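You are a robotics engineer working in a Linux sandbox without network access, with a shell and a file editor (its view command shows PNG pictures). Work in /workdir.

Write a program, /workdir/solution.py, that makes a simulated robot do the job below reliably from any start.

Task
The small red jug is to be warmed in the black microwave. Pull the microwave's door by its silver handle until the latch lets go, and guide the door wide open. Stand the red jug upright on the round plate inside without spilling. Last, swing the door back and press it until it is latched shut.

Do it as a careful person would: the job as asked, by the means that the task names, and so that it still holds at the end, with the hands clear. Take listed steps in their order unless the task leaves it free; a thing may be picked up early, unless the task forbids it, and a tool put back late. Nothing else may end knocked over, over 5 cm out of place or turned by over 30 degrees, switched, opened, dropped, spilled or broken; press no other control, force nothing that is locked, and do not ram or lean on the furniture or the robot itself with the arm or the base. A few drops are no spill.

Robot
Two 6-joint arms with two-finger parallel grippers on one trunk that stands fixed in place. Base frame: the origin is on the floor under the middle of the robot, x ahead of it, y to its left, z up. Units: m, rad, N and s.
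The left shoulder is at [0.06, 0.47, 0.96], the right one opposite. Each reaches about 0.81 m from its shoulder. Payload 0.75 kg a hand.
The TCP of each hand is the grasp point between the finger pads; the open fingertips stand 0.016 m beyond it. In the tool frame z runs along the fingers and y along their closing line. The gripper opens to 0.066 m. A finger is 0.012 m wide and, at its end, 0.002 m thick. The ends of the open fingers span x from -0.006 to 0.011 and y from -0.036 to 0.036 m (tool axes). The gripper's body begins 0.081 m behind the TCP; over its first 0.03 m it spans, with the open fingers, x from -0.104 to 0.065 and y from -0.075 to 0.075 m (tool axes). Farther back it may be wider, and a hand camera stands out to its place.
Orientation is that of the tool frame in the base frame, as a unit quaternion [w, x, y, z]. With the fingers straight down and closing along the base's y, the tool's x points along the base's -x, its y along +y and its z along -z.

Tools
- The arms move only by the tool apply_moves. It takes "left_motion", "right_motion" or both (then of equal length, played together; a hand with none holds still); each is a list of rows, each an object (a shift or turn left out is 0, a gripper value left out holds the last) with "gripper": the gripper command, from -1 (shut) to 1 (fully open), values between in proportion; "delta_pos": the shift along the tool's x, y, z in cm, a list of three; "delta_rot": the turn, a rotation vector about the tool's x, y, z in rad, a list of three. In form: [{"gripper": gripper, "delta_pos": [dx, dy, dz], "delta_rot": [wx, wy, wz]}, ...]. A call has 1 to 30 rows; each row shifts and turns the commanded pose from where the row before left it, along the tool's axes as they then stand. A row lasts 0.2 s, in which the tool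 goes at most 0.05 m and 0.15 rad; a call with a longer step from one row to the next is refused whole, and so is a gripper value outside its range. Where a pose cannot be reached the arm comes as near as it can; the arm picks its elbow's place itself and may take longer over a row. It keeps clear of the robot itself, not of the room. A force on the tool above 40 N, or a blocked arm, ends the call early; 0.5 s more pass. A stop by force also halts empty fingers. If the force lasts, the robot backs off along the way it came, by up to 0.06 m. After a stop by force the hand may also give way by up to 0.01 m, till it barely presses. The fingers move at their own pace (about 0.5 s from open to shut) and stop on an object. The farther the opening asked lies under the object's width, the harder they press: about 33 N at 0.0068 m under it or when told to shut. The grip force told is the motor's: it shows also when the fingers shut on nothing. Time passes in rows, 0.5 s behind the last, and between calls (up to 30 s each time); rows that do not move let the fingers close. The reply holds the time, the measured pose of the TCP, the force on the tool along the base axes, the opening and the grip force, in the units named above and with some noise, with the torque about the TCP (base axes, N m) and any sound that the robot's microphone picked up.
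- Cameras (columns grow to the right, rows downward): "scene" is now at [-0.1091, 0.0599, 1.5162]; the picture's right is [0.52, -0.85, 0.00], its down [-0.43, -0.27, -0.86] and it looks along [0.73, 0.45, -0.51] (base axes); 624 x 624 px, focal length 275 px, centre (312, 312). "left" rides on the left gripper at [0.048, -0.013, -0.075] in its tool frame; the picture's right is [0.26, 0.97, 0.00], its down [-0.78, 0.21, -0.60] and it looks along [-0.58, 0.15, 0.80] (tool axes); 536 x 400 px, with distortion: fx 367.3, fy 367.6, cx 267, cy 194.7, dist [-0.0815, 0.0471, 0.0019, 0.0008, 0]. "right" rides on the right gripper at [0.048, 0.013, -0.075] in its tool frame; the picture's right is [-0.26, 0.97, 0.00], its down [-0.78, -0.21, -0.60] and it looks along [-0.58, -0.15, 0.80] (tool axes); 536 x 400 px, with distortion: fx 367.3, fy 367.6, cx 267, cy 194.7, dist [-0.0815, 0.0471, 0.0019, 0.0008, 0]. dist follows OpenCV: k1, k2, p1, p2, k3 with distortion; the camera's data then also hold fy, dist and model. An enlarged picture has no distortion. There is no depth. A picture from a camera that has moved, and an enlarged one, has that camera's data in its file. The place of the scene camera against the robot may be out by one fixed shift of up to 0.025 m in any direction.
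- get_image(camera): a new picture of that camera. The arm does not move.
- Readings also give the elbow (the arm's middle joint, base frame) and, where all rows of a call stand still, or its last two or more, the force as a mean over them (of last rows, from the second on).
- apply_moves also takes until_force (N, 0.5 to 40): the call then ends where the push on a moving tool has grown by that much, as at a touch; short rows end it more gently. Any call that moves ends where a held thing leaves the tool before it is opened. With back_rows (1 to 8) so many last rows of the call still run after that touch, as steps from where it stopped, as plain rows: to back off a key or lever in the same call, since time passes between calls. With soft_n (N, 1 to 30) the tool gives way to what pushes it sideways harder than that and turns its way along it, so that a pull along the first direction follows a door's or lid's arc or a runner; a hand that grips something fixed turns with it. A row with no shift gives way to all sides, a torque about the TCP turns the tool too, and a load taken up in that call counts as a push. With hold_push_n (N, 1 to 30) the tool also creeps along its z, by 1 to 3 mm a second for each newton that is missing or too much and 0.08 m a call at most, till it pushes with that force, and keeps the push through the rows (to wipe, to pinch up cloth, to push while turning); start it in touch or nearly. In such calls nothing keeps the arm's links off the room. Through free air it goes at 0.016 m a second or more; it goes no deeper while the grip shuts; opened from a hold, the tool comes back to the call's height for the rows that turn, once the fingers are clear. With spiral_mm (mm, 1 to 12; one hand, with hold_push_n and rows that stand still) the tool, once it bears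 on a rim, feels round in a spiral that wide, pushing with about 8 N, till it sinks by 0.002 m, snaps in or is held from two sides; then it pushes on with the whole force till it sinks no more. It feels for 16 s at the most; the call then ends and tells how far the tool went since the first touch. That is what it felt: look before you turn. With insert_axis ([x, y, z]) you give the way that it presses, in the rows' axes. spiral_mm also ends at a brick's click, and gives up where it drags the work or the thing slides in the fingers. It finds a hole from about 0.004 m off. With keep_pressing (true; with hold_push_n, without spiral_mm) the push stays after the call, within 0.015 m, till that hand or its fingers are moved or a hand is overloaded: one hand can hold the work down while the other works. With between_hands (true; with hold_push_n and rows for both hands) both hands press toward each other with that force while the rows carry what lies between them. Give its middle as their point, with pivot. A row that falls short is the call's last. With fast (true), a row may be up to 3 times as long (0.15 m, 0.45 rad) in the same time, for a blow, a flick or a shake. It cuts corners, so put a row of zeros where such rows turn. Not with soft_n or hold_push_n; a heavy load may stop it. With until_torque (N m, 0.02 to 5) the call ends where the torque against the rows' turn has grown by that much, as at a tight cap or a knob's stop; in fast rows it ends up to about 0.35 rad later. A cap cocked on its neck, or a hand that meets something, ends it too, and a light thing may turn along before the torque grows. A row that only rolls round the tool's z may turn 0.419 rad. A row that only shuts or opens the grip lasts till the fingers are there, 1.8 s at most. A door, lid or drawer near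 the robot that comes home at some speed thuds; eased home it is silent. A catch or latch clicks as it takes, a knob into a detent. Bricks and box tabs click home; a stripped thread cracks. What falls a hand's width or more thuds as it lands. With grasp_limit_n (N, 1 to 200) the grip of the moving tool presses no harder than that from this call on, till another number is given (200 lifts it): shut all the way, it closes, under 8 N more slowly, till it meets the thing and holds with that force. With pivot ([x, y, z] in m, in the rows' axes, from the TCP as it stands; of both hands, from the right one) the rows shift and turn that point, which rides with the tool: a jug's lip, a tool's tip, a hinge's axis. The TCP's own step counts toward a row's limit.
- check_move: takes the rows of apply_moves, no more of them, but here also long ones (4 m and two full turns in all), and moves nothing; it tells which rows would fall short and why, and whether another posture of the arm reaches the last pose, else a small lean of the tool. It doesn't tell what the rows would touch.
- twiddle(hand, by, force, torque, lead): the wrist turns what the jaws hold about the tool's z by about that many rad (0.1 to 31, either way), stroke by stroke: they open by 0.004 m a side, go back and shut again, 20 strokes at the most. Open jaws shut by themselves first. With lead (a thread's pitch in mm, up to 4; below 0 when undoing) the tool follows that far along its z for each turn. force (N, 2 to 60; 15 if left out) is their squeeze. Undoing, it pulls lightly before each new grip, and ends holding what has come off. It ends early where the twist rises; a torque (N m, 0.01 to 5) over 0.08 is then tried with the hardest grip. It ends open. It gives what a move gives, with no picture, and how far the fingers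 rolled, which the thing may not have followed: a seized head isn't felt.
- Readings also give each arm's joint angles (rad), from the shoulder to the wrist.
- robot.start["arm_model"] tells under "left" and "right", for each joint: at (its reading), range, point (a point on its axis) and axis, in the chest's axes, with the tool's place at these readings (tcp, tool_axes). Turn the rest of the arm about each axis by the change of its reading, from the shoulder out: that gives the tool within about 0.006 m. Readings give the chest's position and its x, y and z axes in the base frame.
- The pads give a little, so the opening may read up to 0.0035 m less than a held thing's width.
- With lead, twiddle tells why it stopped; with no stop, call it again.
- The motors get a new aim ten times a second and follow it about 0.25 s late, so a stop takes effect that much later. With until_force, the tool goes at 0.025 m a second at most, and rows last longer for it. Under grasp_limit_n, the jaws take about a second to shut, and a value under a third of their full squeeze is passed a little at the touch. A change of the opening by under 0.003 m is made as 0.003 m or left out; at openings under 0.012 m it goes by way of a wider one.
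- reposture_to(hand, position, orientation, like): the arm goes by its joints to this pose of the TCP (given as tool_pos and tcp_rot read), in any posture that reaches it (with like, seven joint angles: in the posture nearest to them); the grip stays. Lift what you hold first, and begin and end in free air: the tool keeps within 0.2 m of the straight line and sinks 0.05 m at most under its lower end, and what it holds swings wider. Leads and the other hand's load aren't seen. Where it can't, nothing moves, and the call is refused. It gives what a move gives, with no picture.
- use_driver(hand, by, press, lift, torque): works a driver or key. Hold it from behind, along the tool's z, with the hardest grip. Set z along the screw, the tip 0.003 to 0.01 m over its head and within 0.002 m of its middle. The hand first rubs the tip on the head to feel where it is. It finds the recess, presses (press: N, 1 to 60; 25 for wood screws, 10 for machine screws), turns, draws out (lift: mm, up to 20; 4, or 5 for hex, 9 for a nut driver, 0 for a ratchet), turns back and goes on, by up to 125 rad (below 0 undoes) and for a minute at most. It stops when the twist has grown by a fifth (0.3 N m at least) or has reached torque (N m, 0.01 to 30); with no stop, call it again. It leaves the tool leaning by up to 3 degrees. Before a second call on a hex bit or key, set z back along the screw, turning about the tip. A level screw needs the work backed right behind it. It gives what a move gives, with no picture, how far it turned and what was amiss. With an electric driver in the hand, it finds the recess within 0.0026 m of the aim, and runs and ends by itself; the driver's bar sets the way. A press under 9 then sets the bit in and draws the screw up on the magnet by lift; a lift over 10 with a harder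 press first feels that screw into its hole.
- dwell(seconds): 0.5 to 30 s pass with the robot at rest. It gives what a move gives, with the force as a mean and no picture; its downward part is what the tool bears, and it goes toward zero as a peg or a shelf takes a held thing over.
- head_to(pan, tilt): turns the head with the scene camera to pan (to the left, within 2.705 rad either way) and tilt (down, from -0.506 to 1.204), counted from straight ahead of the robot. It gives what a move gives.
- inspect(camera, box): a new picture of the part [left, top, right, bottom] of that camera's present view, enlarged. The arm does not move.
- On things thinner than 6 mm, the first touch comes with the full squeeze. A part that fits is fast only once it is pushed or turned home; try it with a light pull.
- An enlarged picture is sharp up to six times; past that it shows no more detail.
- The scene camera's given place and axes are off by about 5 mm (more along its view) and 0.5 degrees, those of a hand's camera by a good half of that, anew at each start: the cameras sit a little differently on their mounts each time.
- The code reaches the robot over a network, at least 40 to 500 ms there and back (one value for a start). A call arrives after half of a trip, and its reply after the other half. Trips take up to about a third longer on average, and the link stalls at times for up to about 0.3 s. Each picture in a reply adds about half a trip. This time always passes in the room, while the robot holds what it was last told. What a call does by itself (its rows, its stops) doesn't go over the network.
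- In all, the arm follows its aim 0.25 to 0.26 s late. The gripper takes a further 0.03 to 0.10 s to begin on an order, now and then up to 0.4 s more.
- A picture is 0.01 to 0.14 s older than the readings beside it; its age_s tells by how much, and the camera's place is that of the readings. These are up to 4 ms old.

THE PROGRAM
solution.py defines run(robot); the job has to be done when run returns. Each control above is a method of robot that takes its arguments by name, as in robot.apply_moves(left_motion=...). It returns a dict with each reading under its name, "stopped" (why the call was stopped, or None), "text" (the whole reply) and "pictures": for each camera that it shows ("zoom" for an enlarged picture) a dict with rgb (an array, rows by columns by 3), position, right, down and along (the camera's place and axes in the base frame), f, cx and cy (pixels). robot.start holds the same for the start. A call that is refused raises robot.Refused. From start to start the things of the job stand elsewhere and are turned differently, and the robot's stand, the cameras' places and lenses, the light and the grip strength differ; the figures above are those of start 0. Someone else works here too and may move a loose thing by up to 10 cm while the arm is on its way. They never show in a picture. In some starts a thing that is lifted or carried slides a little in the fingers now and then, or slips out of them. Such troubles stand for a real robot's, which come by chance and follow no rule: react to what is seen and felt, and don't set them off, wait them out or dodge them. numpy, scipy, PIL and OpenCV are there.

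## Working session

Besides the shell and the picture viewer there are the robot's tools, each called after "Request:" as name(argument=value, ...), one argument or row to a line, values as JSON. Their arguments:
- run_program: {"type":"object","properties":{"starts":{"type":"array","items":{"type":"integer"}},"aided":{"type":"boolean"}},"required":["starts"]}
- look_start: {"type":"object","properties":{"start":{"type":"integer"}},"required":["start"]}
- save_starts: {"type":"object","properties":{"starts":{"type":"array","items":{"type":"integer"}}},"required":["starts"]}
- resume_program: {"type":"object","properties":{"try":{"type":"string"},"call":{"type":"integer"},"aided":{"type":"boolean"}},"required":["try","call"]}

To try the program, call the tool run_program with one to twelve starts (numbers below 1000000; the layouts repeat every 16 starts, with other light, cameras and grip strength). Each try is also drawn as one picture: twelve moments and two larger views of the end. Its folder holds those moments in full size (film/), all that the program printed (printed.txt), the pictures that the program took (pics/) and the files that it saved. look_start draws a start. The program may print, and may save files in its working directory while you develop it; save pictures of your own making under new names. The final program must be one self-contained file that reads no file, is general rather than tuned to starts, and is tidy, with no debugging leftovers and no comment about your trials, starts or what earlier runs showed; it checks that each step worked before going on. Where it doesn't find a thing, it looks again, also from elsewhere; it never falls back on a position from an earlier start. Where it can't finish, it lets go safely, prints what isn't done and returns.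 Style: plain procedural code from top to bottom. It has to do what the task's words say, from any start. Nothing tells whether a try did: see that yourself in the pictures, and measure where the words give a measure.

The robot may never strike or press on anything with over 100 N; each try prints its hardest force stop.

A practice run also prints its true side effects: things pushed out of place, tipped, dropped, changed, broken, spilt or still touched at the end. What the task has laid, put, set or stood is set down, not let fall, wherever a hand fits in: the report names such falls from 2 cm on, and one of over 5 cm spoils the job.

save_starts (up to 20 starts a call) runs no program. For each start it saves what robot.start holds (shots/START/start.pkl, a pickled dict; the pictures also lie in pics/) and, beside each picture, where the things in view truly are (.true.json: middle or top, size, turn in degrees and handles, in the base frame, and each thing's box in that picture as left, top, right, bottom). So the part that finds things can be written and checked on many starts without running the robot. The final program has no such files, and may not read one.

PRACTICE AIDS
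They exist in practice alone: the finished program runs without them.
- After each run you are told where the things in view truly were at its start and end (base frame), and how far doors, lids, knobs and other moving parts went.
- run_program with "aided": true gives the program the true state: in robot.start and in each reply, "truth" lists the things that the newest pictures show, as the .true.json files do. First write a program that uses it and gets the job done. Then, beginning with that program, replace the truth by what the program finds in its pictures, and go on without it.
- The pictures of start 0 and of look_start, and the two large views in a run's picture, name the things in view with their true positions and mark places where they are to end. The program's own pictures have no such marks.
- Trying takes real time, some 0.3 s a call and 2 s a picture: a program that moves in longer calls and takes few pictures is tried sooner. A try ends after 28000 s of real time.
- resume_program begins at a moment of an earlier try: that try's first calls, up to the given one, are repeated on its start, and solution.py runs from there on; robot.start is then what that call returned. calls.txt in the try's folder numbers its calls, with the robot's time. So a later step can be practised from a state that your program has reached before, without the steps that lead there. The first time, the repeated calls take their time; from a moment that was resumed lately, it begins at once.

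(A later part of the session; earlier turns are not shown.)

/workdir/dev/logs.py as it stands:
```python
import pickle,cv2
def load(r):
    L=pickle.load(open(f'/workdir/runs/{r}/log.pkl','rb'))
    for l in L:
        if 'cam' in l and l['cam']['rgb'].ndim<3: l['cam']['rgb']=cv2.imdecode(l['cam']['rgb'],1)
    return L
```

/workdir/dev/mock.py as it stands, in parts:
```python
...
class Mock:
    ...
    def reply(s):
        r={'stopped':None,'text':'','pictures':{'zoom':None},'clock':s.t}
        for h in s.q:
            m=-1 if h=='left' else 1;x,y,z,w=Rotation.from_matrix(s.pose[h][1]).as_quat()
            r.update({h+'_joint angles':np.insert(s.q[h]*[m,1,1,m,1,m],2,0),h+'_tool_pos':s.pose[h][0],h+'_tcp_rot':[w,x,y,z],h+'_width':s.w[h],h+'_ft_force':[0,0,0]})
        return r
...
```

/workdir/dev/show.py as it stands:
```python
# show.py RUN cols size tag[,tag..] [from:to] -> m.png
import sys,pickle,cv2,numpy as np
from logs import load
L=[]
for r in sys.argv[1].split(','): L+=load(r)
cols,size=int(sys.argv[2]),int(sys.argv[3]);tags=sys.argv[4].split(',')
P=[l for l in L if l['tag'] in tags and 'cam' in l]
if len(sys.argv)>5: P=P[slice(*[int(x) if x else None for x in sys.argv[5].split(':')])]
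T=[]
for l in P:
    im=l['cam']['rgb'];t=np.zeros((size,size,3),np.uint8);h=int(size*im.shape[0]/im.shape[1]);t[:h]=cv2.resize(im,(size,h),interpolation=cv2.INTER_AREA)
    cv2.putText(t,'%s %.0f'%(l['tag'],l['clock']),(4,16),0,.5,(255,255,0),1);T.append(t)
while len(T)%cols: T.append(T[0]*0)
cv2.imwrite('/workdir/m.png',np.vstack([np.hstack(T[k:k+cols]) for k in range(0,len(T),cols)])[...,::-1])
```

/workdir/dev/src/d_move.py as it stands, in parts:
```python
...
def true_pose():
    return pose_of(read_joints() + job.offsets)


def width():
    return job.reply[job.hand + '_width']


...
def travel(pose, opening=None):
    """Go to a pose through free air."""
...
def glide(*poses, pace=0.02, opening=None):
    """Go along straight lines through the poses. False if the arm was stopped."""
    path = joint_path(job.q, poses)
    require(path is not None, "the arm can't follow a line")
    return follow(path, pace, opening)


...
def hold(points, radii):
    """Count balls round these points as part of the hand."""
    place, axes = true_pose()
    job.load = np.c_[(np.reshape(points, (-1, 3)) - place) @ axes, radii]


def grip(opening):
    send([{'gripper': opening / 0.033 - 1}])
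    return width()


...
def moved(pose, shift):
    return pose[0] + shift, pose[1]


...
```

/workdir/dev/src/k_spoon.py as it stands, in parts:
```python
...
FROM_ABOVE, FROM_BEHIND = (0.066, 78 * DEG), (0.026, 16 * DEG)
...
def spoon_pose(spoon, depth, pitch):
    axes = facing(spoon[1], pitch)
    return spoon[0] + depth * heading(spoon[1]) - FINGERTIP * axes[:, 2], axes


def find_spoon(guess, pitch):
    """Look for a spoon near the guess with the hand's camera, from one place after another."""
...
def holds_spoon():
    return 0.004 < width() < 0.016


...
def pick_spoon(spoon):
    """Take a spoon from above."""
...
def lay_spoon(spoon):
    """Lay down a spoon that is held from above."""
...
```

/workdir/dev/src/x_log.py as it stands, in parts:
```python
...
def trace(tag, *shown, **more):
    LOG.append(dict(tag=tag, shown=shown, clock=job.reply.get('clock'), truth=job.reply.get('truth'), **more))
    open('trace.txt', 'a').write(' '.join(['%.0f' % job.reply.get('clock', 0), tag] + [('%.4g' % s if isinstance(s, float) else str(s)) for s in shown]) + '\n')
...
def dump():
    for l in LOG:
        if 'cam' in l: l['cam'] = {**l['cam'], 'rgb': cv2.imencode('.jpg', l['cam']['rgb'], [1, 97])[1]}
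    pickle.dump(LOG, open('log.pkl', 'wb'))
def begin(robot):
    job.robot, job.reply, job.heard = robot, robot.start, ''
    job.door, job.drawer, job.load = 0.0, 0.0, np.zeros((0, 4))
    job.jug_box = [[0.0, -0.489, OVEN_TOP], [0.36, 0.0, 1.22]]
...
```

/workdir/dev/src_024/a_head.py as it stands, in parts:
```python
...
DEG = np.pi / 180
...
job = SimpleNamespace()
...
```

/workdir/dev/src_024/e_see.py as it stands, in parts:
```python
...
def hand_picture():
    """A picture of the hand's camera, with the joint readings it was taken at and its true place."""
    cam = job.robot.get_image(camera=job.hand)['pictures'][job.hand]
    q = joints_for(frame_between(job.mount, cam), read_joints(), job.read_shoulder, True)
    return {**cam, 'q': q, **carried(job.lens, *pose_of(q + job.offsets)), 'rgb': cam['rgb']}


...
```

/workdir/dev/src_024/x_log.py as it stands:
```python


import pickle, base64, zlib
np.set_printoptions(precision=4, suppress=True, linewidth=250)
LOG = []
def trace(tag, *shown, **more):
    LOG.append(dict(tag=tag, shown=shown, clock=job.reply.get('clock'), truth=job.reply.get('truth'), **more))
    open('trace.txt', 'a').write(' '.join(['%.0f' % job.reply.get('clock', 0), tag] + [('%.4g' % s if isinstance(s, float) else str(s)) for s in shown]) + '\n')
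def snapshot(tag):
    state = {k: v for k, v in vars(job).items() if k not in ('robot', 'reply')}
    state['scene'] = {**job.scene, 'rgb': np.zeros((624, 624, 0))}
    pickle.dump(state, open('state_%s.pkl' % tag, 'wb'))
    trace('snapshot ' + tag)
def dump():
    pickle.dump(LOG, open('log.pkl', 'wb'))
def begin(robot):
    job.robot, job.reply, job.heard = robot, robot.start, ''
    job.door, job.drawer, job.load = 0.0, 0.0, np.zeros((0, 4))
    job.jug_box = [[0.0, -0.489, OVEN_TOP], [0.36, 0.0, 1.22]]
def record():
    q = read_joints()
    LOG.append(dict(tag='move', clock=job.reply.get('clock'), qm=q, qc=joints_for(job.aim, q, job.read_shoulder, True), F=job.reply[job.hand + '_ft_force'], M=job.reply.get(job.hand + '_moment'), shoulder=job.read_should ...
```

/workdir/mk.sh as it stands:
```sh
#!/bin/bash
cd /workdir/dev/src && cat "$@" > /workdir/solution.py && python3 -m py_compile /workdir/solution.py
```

View /workdir/m1.png

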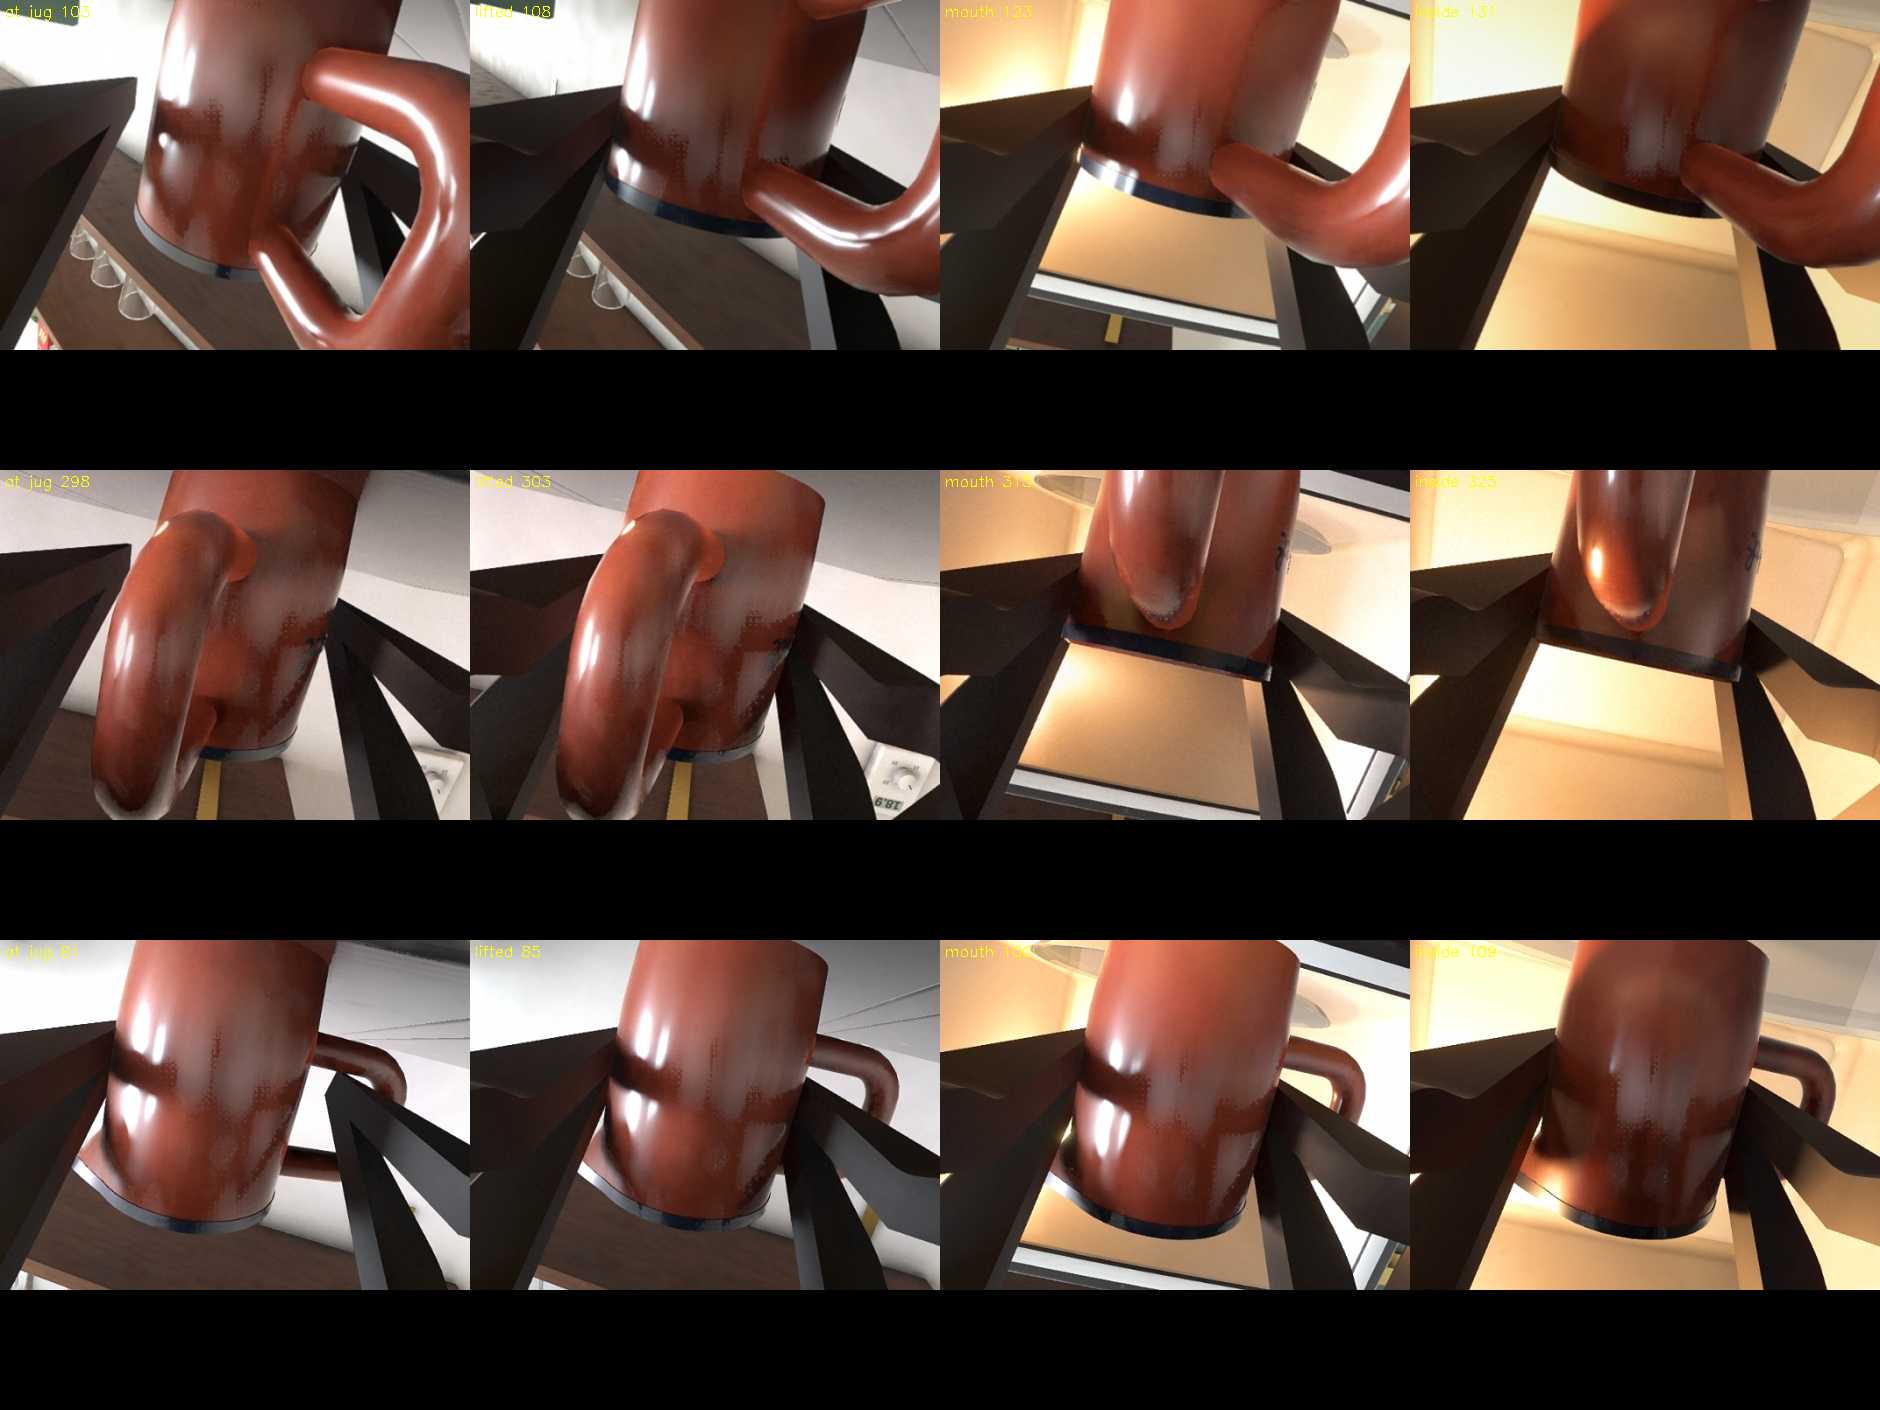

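View /workdir/m.png

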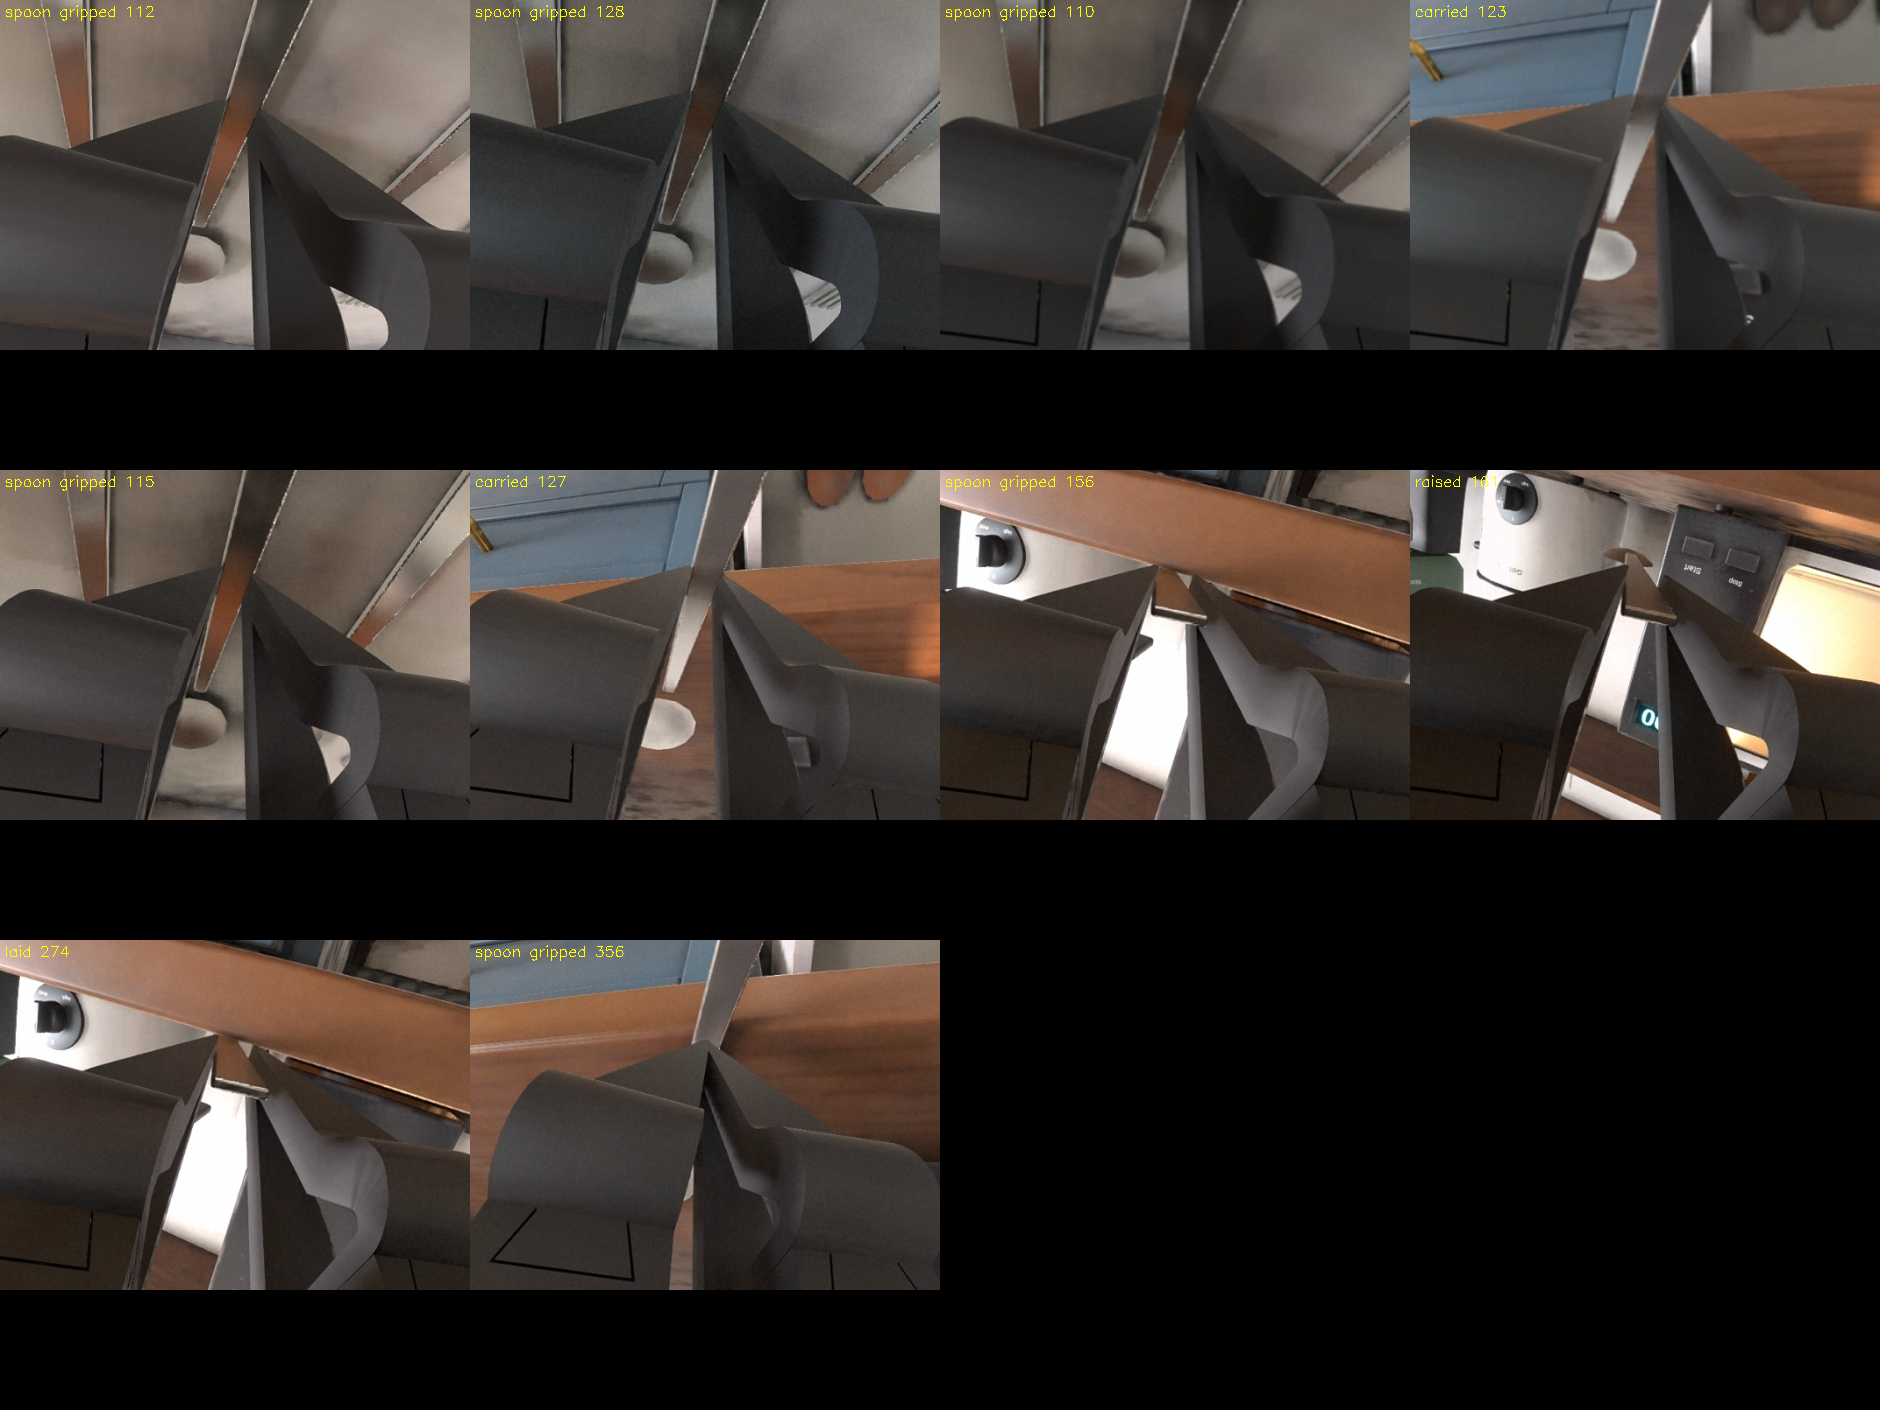

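```bash
cd /workdir
cat > rs.sh <<'E'
#!/bin/bash
# rs.sh RUN TAG runfile : build a resume program with the embedded state; prints the call number
cd /workdir; python3 - "$@" <<'P'
import sys,base64,zlib,re
r,tag=sys.argv[1:3]
b=base64.b64encode(zlib.compress(open(f'runs/{r}/state_{tag}.pkl','rb').read())).decode()
open('dev/src/y_state.py','w').write(f'''
def restore(robot):
    begin(robot)
    vars(job).update(pickle.loads(zlib.decompress(base64.b64decode("{b}"))))
''')
t=[float(l.split()[0]) for l in open(f'runs/{r}/trace.txt') if 'snapshot '+tag in l][-1]
print([l.strip() for l in open(f'runs/{r}/calls.txt') if re.match(r'\d+ [\d.]+ s',l) and abs(float(l.split()[1])-t)<2])
P
cd dev/src; /workdir/mk.sh $(ls [a-w]_*.py) x_log.py y_state.py $3
E
chmod +x rs.sh; cat > dev/src/e10.py <<'E'
def run(robot):
    restore(robot)
    try:
        travel(moved(spoon_pose(job.spoon_home, *FROM_ABOVE), 0.17 * Z))
        for attempt in range(3):
            spoon = job.spoon_home if attempt == 0 else find_spoon(job.spoon_home, 108 * DEG)
            if attempt: travel(moved(spoon_pose(spoon, *FROM_ABOVE), 0.17 * Z))
            pick_spoon(spoon)
            pose = spoon_pose(spoon, *FROM_ABOVE)
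            for h in np.arange(0.006, 0.062, 0.008):
                ok = glide(moved(pose, h * Z), pace=0.008)
                cam = hand_picture()
                trace('lift', h, ok, width(), job.reply['left_grip_force'], true_pose()[0][2] - pose[0][2], cam=cam)
                if not ok or not holds_spoon(): break
            else:
                lay_spoon(spoon)
            grip(0.03); hold([], [])
            glide(moved(pose, 0.17 * Z))
    finally:
        dump()
E
./rs.sh 025_start41 drawer e10.py
```

```text
['52 101.7 s apply_moves', '53 101.9 s get_image']
```

Request:
resume_program(
  try="025_start41",
  call=53,
  aided=true,
)

```text
start 41: the program ran to its end; ended at 200 s after 100 calls; force stops 0; side effects: sideboard drawer1 was changed; picture: runs/026_start41/film.png
truly, at the start (base frame, m): microwave door middle [0.646, 0.436, 1.011], turned to 0.0 degrees (shut 0.0, open 100.0); starter culture jug middle [0.84, 0.246, 1.183], turned -146.0 degrees; microwave plate top [0.826, 0.428, 0.912], turned -90.0 degrees; microwave time dial middle [0.621, 0.192, 1.017], turned to -0.0 degrees (shut 0.0, open 330.0)
truly, at the end (base frame, m): microwave door middle [0.445, 0.615, 1.011], turned to 91.9 degrees (shut 0.0, open 100.0); starter culture jug middle [0.84, 0.246, 1.183], turned -146.0 degrees; microwave plate top [0.826, 0.428, 0.912], turned -90.0 degrees; first sideboard drawer middle [0.514, 0.39, 0.721], slid to 0.2351 (shut 0.0, open 0.32); spoon middle [0.493, 0.373, 0.698], turned -1.0 degrees; spoon middle [0.494, 0.326, 0.698], turned 0.0 degrees; fork middle [0.494, 0.441, 0.696], turned -1.0 degrees; spoon middle [0.494, 0.276, 0.698], turned -1.0 degrees; fork middle [0.495, 0.49, 0.696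], turned 0.0 degrees; microwave stop button middle [0.63, 0.214, 0.909], slid to -0.0 (shut 0.0, open 0.002); spoon middle [0.496, 0.229, 0.698], turned 1.0 degrees; fork middle [0.495, 0.537, 0.696], turned 0.0 degrees; microwave start button middle [0.63, 0.17, 0.909], slid to -0.0 (shut 0.0, open 0.002); microwave time dial middle [0.621, 0.192, 1.017], turned to -0.0 degrees (shut 0.0, open 330.0); fork middle [0.495, 0.584, 0.696], turned -1.0 degrees; microwave turntable middle [0.826, 0.428, 0.908], turned to 0.0 degrees (shut 0.0, open 90.0)
truly, parts that move: microwave door turns from 0 (shut) to 100 (open) degrees: 0 at the start, 0 to 91.9 on the way, 91.9 at the end; microwave time dial turns from 0 (shut) to 330 (open) degrees: -0 at the start, -0 to -0 on the way, -0 at the end; microwave stop button slides from 0 (shut) to 2 (open) mm: -0 at the start, -0 to -0 on the way, -0 at the end; microwave start button slides from 0 (shut) to 2 (open) mm: -0 at the start, -0 to -0 on the way, -0 at the end; rice cooker heat dial turns from 210 (shut) to 0 (open) degrees: 210 at the start, 210 to 210 on the way, 210 at the end; microwave turntable turns from 0 (shut) to 90 (open) degrees: 0 at the start, 0 to 0 on the way, 0 at the end; second sideboard drawer slides from 0 (shut) to 320 (open) mm: 0 at the start, 0 to 0 on the way, 0 at the end; first sideboard drawer slides from 0 (shut) to 320 (open) mm: 0 at the start, 0 to 235.1 on the way, 235.1 at the end
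```

```bash
cd /workdir; grep -v settle runs/026_start41/trace.txt | cut -c1-170; cd dev; python3 show.py 026_start41 8 250 lift,"spoon gripped"
```

```text
109 down 3 [ 0.7876 -0.6436  2.0924] [-7.4, 1.9, 6.8]
110 down 0 [ 1.5525 -0.7989  1.402 ] [-9.9, 2.0, 11.7]
111 down -3 [ 2.3968 -0.6363  1.1706] [-12.7, 3.2, 18.6]
112 spoon gripped 0.009
114 lift 0.006 True 0.009 26.8 0.005864
115 lift 0.014 True 0.009 27.3 0.01357
116 lift 0.022 True 0.0104 0.8 0.02167
118 cut stopped in row 1 (left hand): the held thing left the tool; the commanded pose is now the measured one ['stopped in row 1 (left hand): the held thing left the too
118 lift 0.03 False 0 21.2 0.02279
125 spoon 0.529545 [-0.238  -0.2494  0.695 ] 1.5
135 down 3 [-0.2007  2.6998  2.6935] [-10.8, 3.0, 6.2]
136 down 0 [1.5627 2.1544 1.3993] [-12.1, 2.4, 10.1]
137 down -3 [2.6124 1.8118 1.1122] [-11.8, 2.7, 13.3]
138 spoon gripped 0.009
140 lift 0.006 True 0.009 26.8 0.006025
141 lift 0.014 True 0.009 26.6 0.0142
142 lift 0.022 True 0.009 26.6 0.02201
144 lift 0.03 True 0.009 26.7 0.02971
145 lift 0.038 True 0.009 27.4 0.03833
146 lift 0.046 True 0.009 26.9 0.04663
147 lift 0.054 True 0.009 27.2 0.05368
152 down 6 [ 0.6295 -0.4526  5.6017] [-9.5, 3.0, 7.3]
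153 down 3 [ 0.8574 -0.3022  2.2981] [-9.6, 3.6, 7.0]
154 down -8.674e-16 [ 1.9751 -0.5518  1.3853] [-9.7, 4.6, 9.7]
155 down -3 [ 4.2328 -0.8944  1.489 ] [-9.6, 3.0, 14.4]
164 spoon 0.49971092 [-0.2358 -0.2479  0.695 ] 0
174 down 3 [-1.0879  0.7776  3.636 ] [-6.0, 4.0, 6.5]
174 down 0 [-0.3664  0.9421  1.2274] [-6.2, 2.9, 10.0]
175 down -3 [0.033  0.899  1.2195] [-11.1, 4.0, 15.0]
176 spoon gripped 0.0093
178 lift 0.006 True 0.0093 26.5 0.006941
179 lift 0.014 True 0.0093 27.4 0.01533
180 lift 0.022 True 0.0093 27.3 0.02254
182 lift 0.03 True 0.0093 27.4 0.03018
183 lift 0.038 True 0.0093 27.4 0.03889
184 lift 0.046 True 0.0093 26.8 0.0464
185 lift 0.054 True 0.0093 26.6 0.05442
191 down 6 [-1.0967  0.291   5.8201] [-9.3, 4.1, 7.0]
192 down 3 [-0.6631  0.3231  2.8204] [-8.2, 3.1, 7.7]
193 down -8.674e-16 [-0.1923  0.3239  1.1266] [-7.6, 2.7, 8.2]
194 down -3 [1.4645 0.1489 1.1218] [-10.8, 4.1, 14.7]
```

View /workdir/m.png

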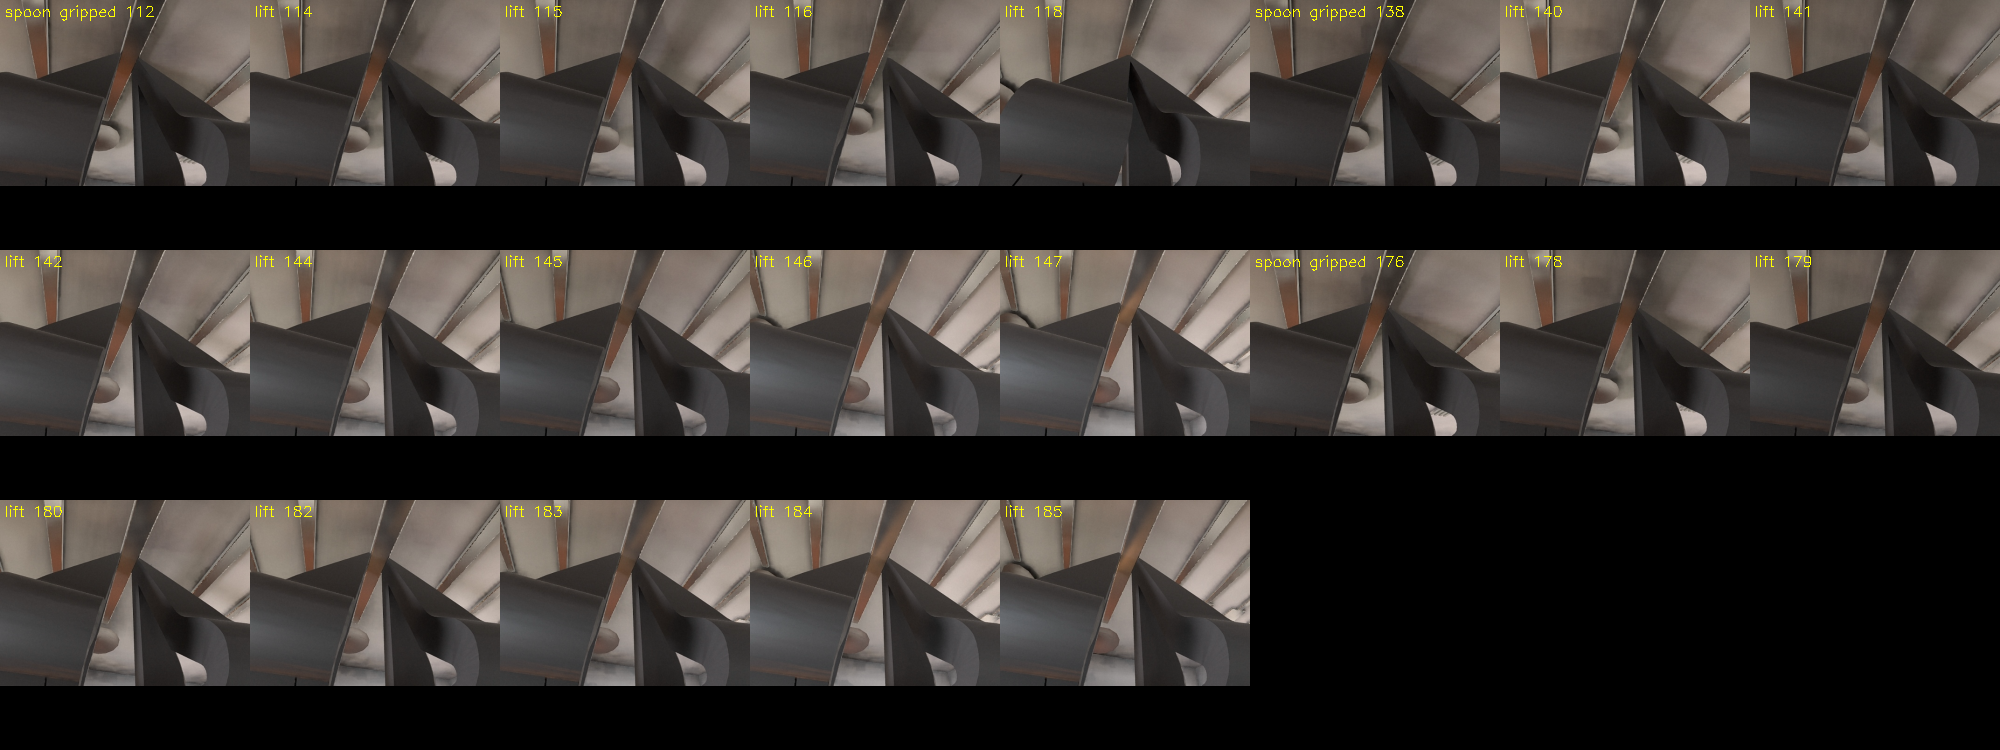

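```bash
cd /workdir; cat b.sh; ls dev/src; wc -l dev/src/*; cat dev/src/a_head.py dev/src/b_arm.py
```

```text
#!/bin/bash
cd /workdir/dev/src; /workdir/mk.sh $(ls [a-w]_*.py) x_log.py $1
a_head.py
b_arm.py
c_room.py
d_move.py
e10.py
e9.py
e_see.py
f_oven.py
g_door.py
h_findjug.py
i_carry.py
j_drawer.py
k_spoon.py
r1.py
r2.py
r3.py
r4.py
r5.py
x_log.py
y_state.py
   42 dev/src/a_head.py
   97 dev/src/b_arm.py
   70 dev/src/c_room.py
  186 dev/src/d_move.py
   20 dev/src/e10.py
   24 dev/src/e9.py
   99 dev/src/e_see.py
  170 dev/src/f_oven.py
   96 dev/src/g_door.py
  124 dev/src/h_findjug.py
   92 dev/src/i_carry.py
   53 dev/src/j_drawer.py
  180 dev/src/k_spoon.py
   15 dev/src/r1.py
   19 dev/src/r2.py
   21 dev/src/r3.py
   26 dev/src/r4.py
   35 dev/src/r5.py
   24 dev/src/x_log.py
    4 dev/src/y_state.py
 1397 total
"""Open the microwave, stand the red jug on its plate and latch the door again.

Places are given in the oven's frame: the origin is on the floor under the door's hinge, x points
into the oven, y to its left and z up. A pose is a pair of the TCP's place and the tool's axes.
"""
from types import SimpleNamespace

import cv2
import numpy as np
from scipy.optimize import least_squares, minimize
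from scipy.spatial.transform import Rotation

DEG = np.pi / 180
X, Y, Z = np.eye(3)
job = SimpleNamespace()


def require(holds, trouble):
    if not holds:
        raise RuntimeError(trouble)


def about(axis, angle):
    c, s = np.cos(angle), np.sin(angle)
    if axis == 'x':
        return np.array([[1, 0, 0], [0, c, -s], [0, s, c]])
    if axis == 'y':
        return np.array([[c, 0, s], [0, 1, 0], [-s, 0, c]])
    return np.array([[c, -s, 0], [s, c, 0], [0, 0, 1]])


def wrap(angle):
    return (angle + np.pi) % (2 * np.pi) - np.pi


def heading(yaw):
    return np.array([np.cos(yaw), np.sin(yaw), 0.0])


def turn_between(axes, other):
    return Rotation.from_matrix(axes.T @ other).as_rotvec()


# ---------------------------------------------------------------- the arm's geometry

UPPER_ARM, FOREARM, HAND, ELBOW_SET = 0.3059, 0.3, 0.2, 0.1974
FINGERTIP = 0.016
LONGEST = 0.6045
JOINT_LOW = np.array([-2.95, -1.75, 0.3, -2.95, -1.75, -2.95])
JOINT_HIGH = np.array([2.95, 1.17, 3.0, 2.95, 2.12, 2.95])
LEVEL = np.array([[0.0, 0, 1], [0, 1, 0], [-1, 0, 0]])


def facing(yaw, pitch, roll=0.0):
    """Tool axes for fingers that point along yaw and downward by pitch."""
    return about('z', yaw) @ about('y', pitch) @ LEVEL @ about('z', roll)


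def bearing(point):
    return np.arctan2(point[1] - job.shoulder[1], point[0] - job.shoulder[0])


def distance(point):
    return np.hypot(point[0] - job.shoulder[0], point[1] - job.shoulder[1])


def links(q, shoulder):
    """The elbow, the wrist, and the axes of the waist, the rolled forearm and the tool."""
    waist = about('z', q[0])
    elbow = shoulder + UPPER_ARM * waist @ about('y', q[1] + ELBOW_SET - np.pi / 2)[:, 0]
    forearm = waist @ about('y', q[1] + q[2] - np.pi / 2) @ about('x', q[3])
    tool = forearm @ about('y', q[4]) @ about('x', q[5]) @ LEVEL
    return elbow, elbow + FOREARM * forearm[:, 0], waist, forearm, tool


def pose_of(q, shoulder=None):
    _, wrist, _, _, tool = links(q, job.shoulder if shoulder is None else shoulder)
    return wrist + HAND * tool[:, 2], tool


def joints_for(pose, near, shoulder, damped):
    """Joint angles for a pose. Damped, the forearm is kept from spinning at a straight wrist."""
    place, axes = pose
    along = axes[:, 2]
    for _ in range(3 if damped else 1):
        wrist = place - HAND * along - shoulder
        span = np.clip(np.linalg.norm(wrist), 0.03, UPPER_ARM + FOREARM - 1e-4)
        rise = np.arctan2(wrist[2], np.hypot(wrist[0], wrist[1]))
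        upper = rise + np.arccos((UPPER_ARM ** 2 + span ** 2 - FOREARM ** 2) / (2 * UPPER_ARM * span))
        fore = rise - np.arccos((FOREARM ** 2 + span ** 2 - UPPER_ARM ** 2) / (2 * FOREARM * span))
        waist = near[0] + wrap(np.arctan2(wrist[1], wrist[0]) - near[0])
        frame = about('z', waist) @ about('y', -fore)
        z = frame.T @ axes[:, 2]
        share = min(1.0, (z[1] ** 2 + z[2] ** 2) / 0.03) if damped else 1.0
        roll = near[3] + share * wrap(2 * (np.arctan2(z[1], -z[2]) - near[3])) / 2
        if np.hypot(z[1], z[2]) < 1e-4:
            roll = near[3]
        pitch = np.arctan2(z[1] * np.sin(roll) - z[2] * np.cos(roll), z[0])
        frame = frame @ about('x', roll) @ about('y', pitch)
        along = frame[:, 0]
        if share == 1.0:
            break
    twist = np.arctan2(frame[:, 2] @ axes[:, 1], frame[:, 1] @ axes[:, 1])
    lift = np.pi / 2 - ELBOW_SET - upper
    return np.array([waist, lift, np.pi / 2 - lift - fore, roll, pitch, near[5] + wrap(twist - near[5])])


def solve(pose, near=None):
    """Joint angles that reach the pose, going on from near if it is given; None if there are none."""
    if np.linalg.norm(pose[0] - HAND * pose[1][:, 2] - job.shoulder) > LONGEST:
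        return None
    q = joints_for(pose, job.offsets if near is None else near, job.shoulder, near is not None)
    return q if np.all((JOINT_LOW < q - job.offsets) & (q - job.offsets < JOINT_HIGH)) else None


def joint_path(start, poses):
    """Joint angles along straight lines through the poses; None where the arm can't follow."""
    path, (place, axes) = [start], pose_of(start)
    for end, end_axes in poses:
        turn = turn_between(axes, end_axes)
        count = int(max(np.linalg.norm(end - place) / 0.01, np.linalg.norm(turn) / 0.04)) + 1
        for share in np.arange(1, count + 1) / count:
            pose = place + share * (end - place), axes @ Rotation.from_rotvec(share * turn).as_matrix()
            path.append(solve(pose, path[-1]))
            if path[-1] is None or np.abs(path[-1] - path[-2]).max() > 0.5:
                return None
        place, axes = end, end_axes
    return path


def joint_ramp(*stops):
    """Joint angles from stop to stop. The forearm rolls only while the wrist is bent."""
    path = [stops[0]]
    for start, end in zip(stops, stops[1:]):
        ramp = np.linspace(start, end, int(np.abs(end - start).max() / 0.025) + 2)[1:]
        bent = np.cumsum(np.clip(np.abs(ramp[:, 4]) - 0.25, 0.001, 0.3))
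        ramp[:, 3::2] = start[3::2] + np.outer(bent / bent[-1], (end - start)[3::2])
        path.extend(ramp)
    return path
```

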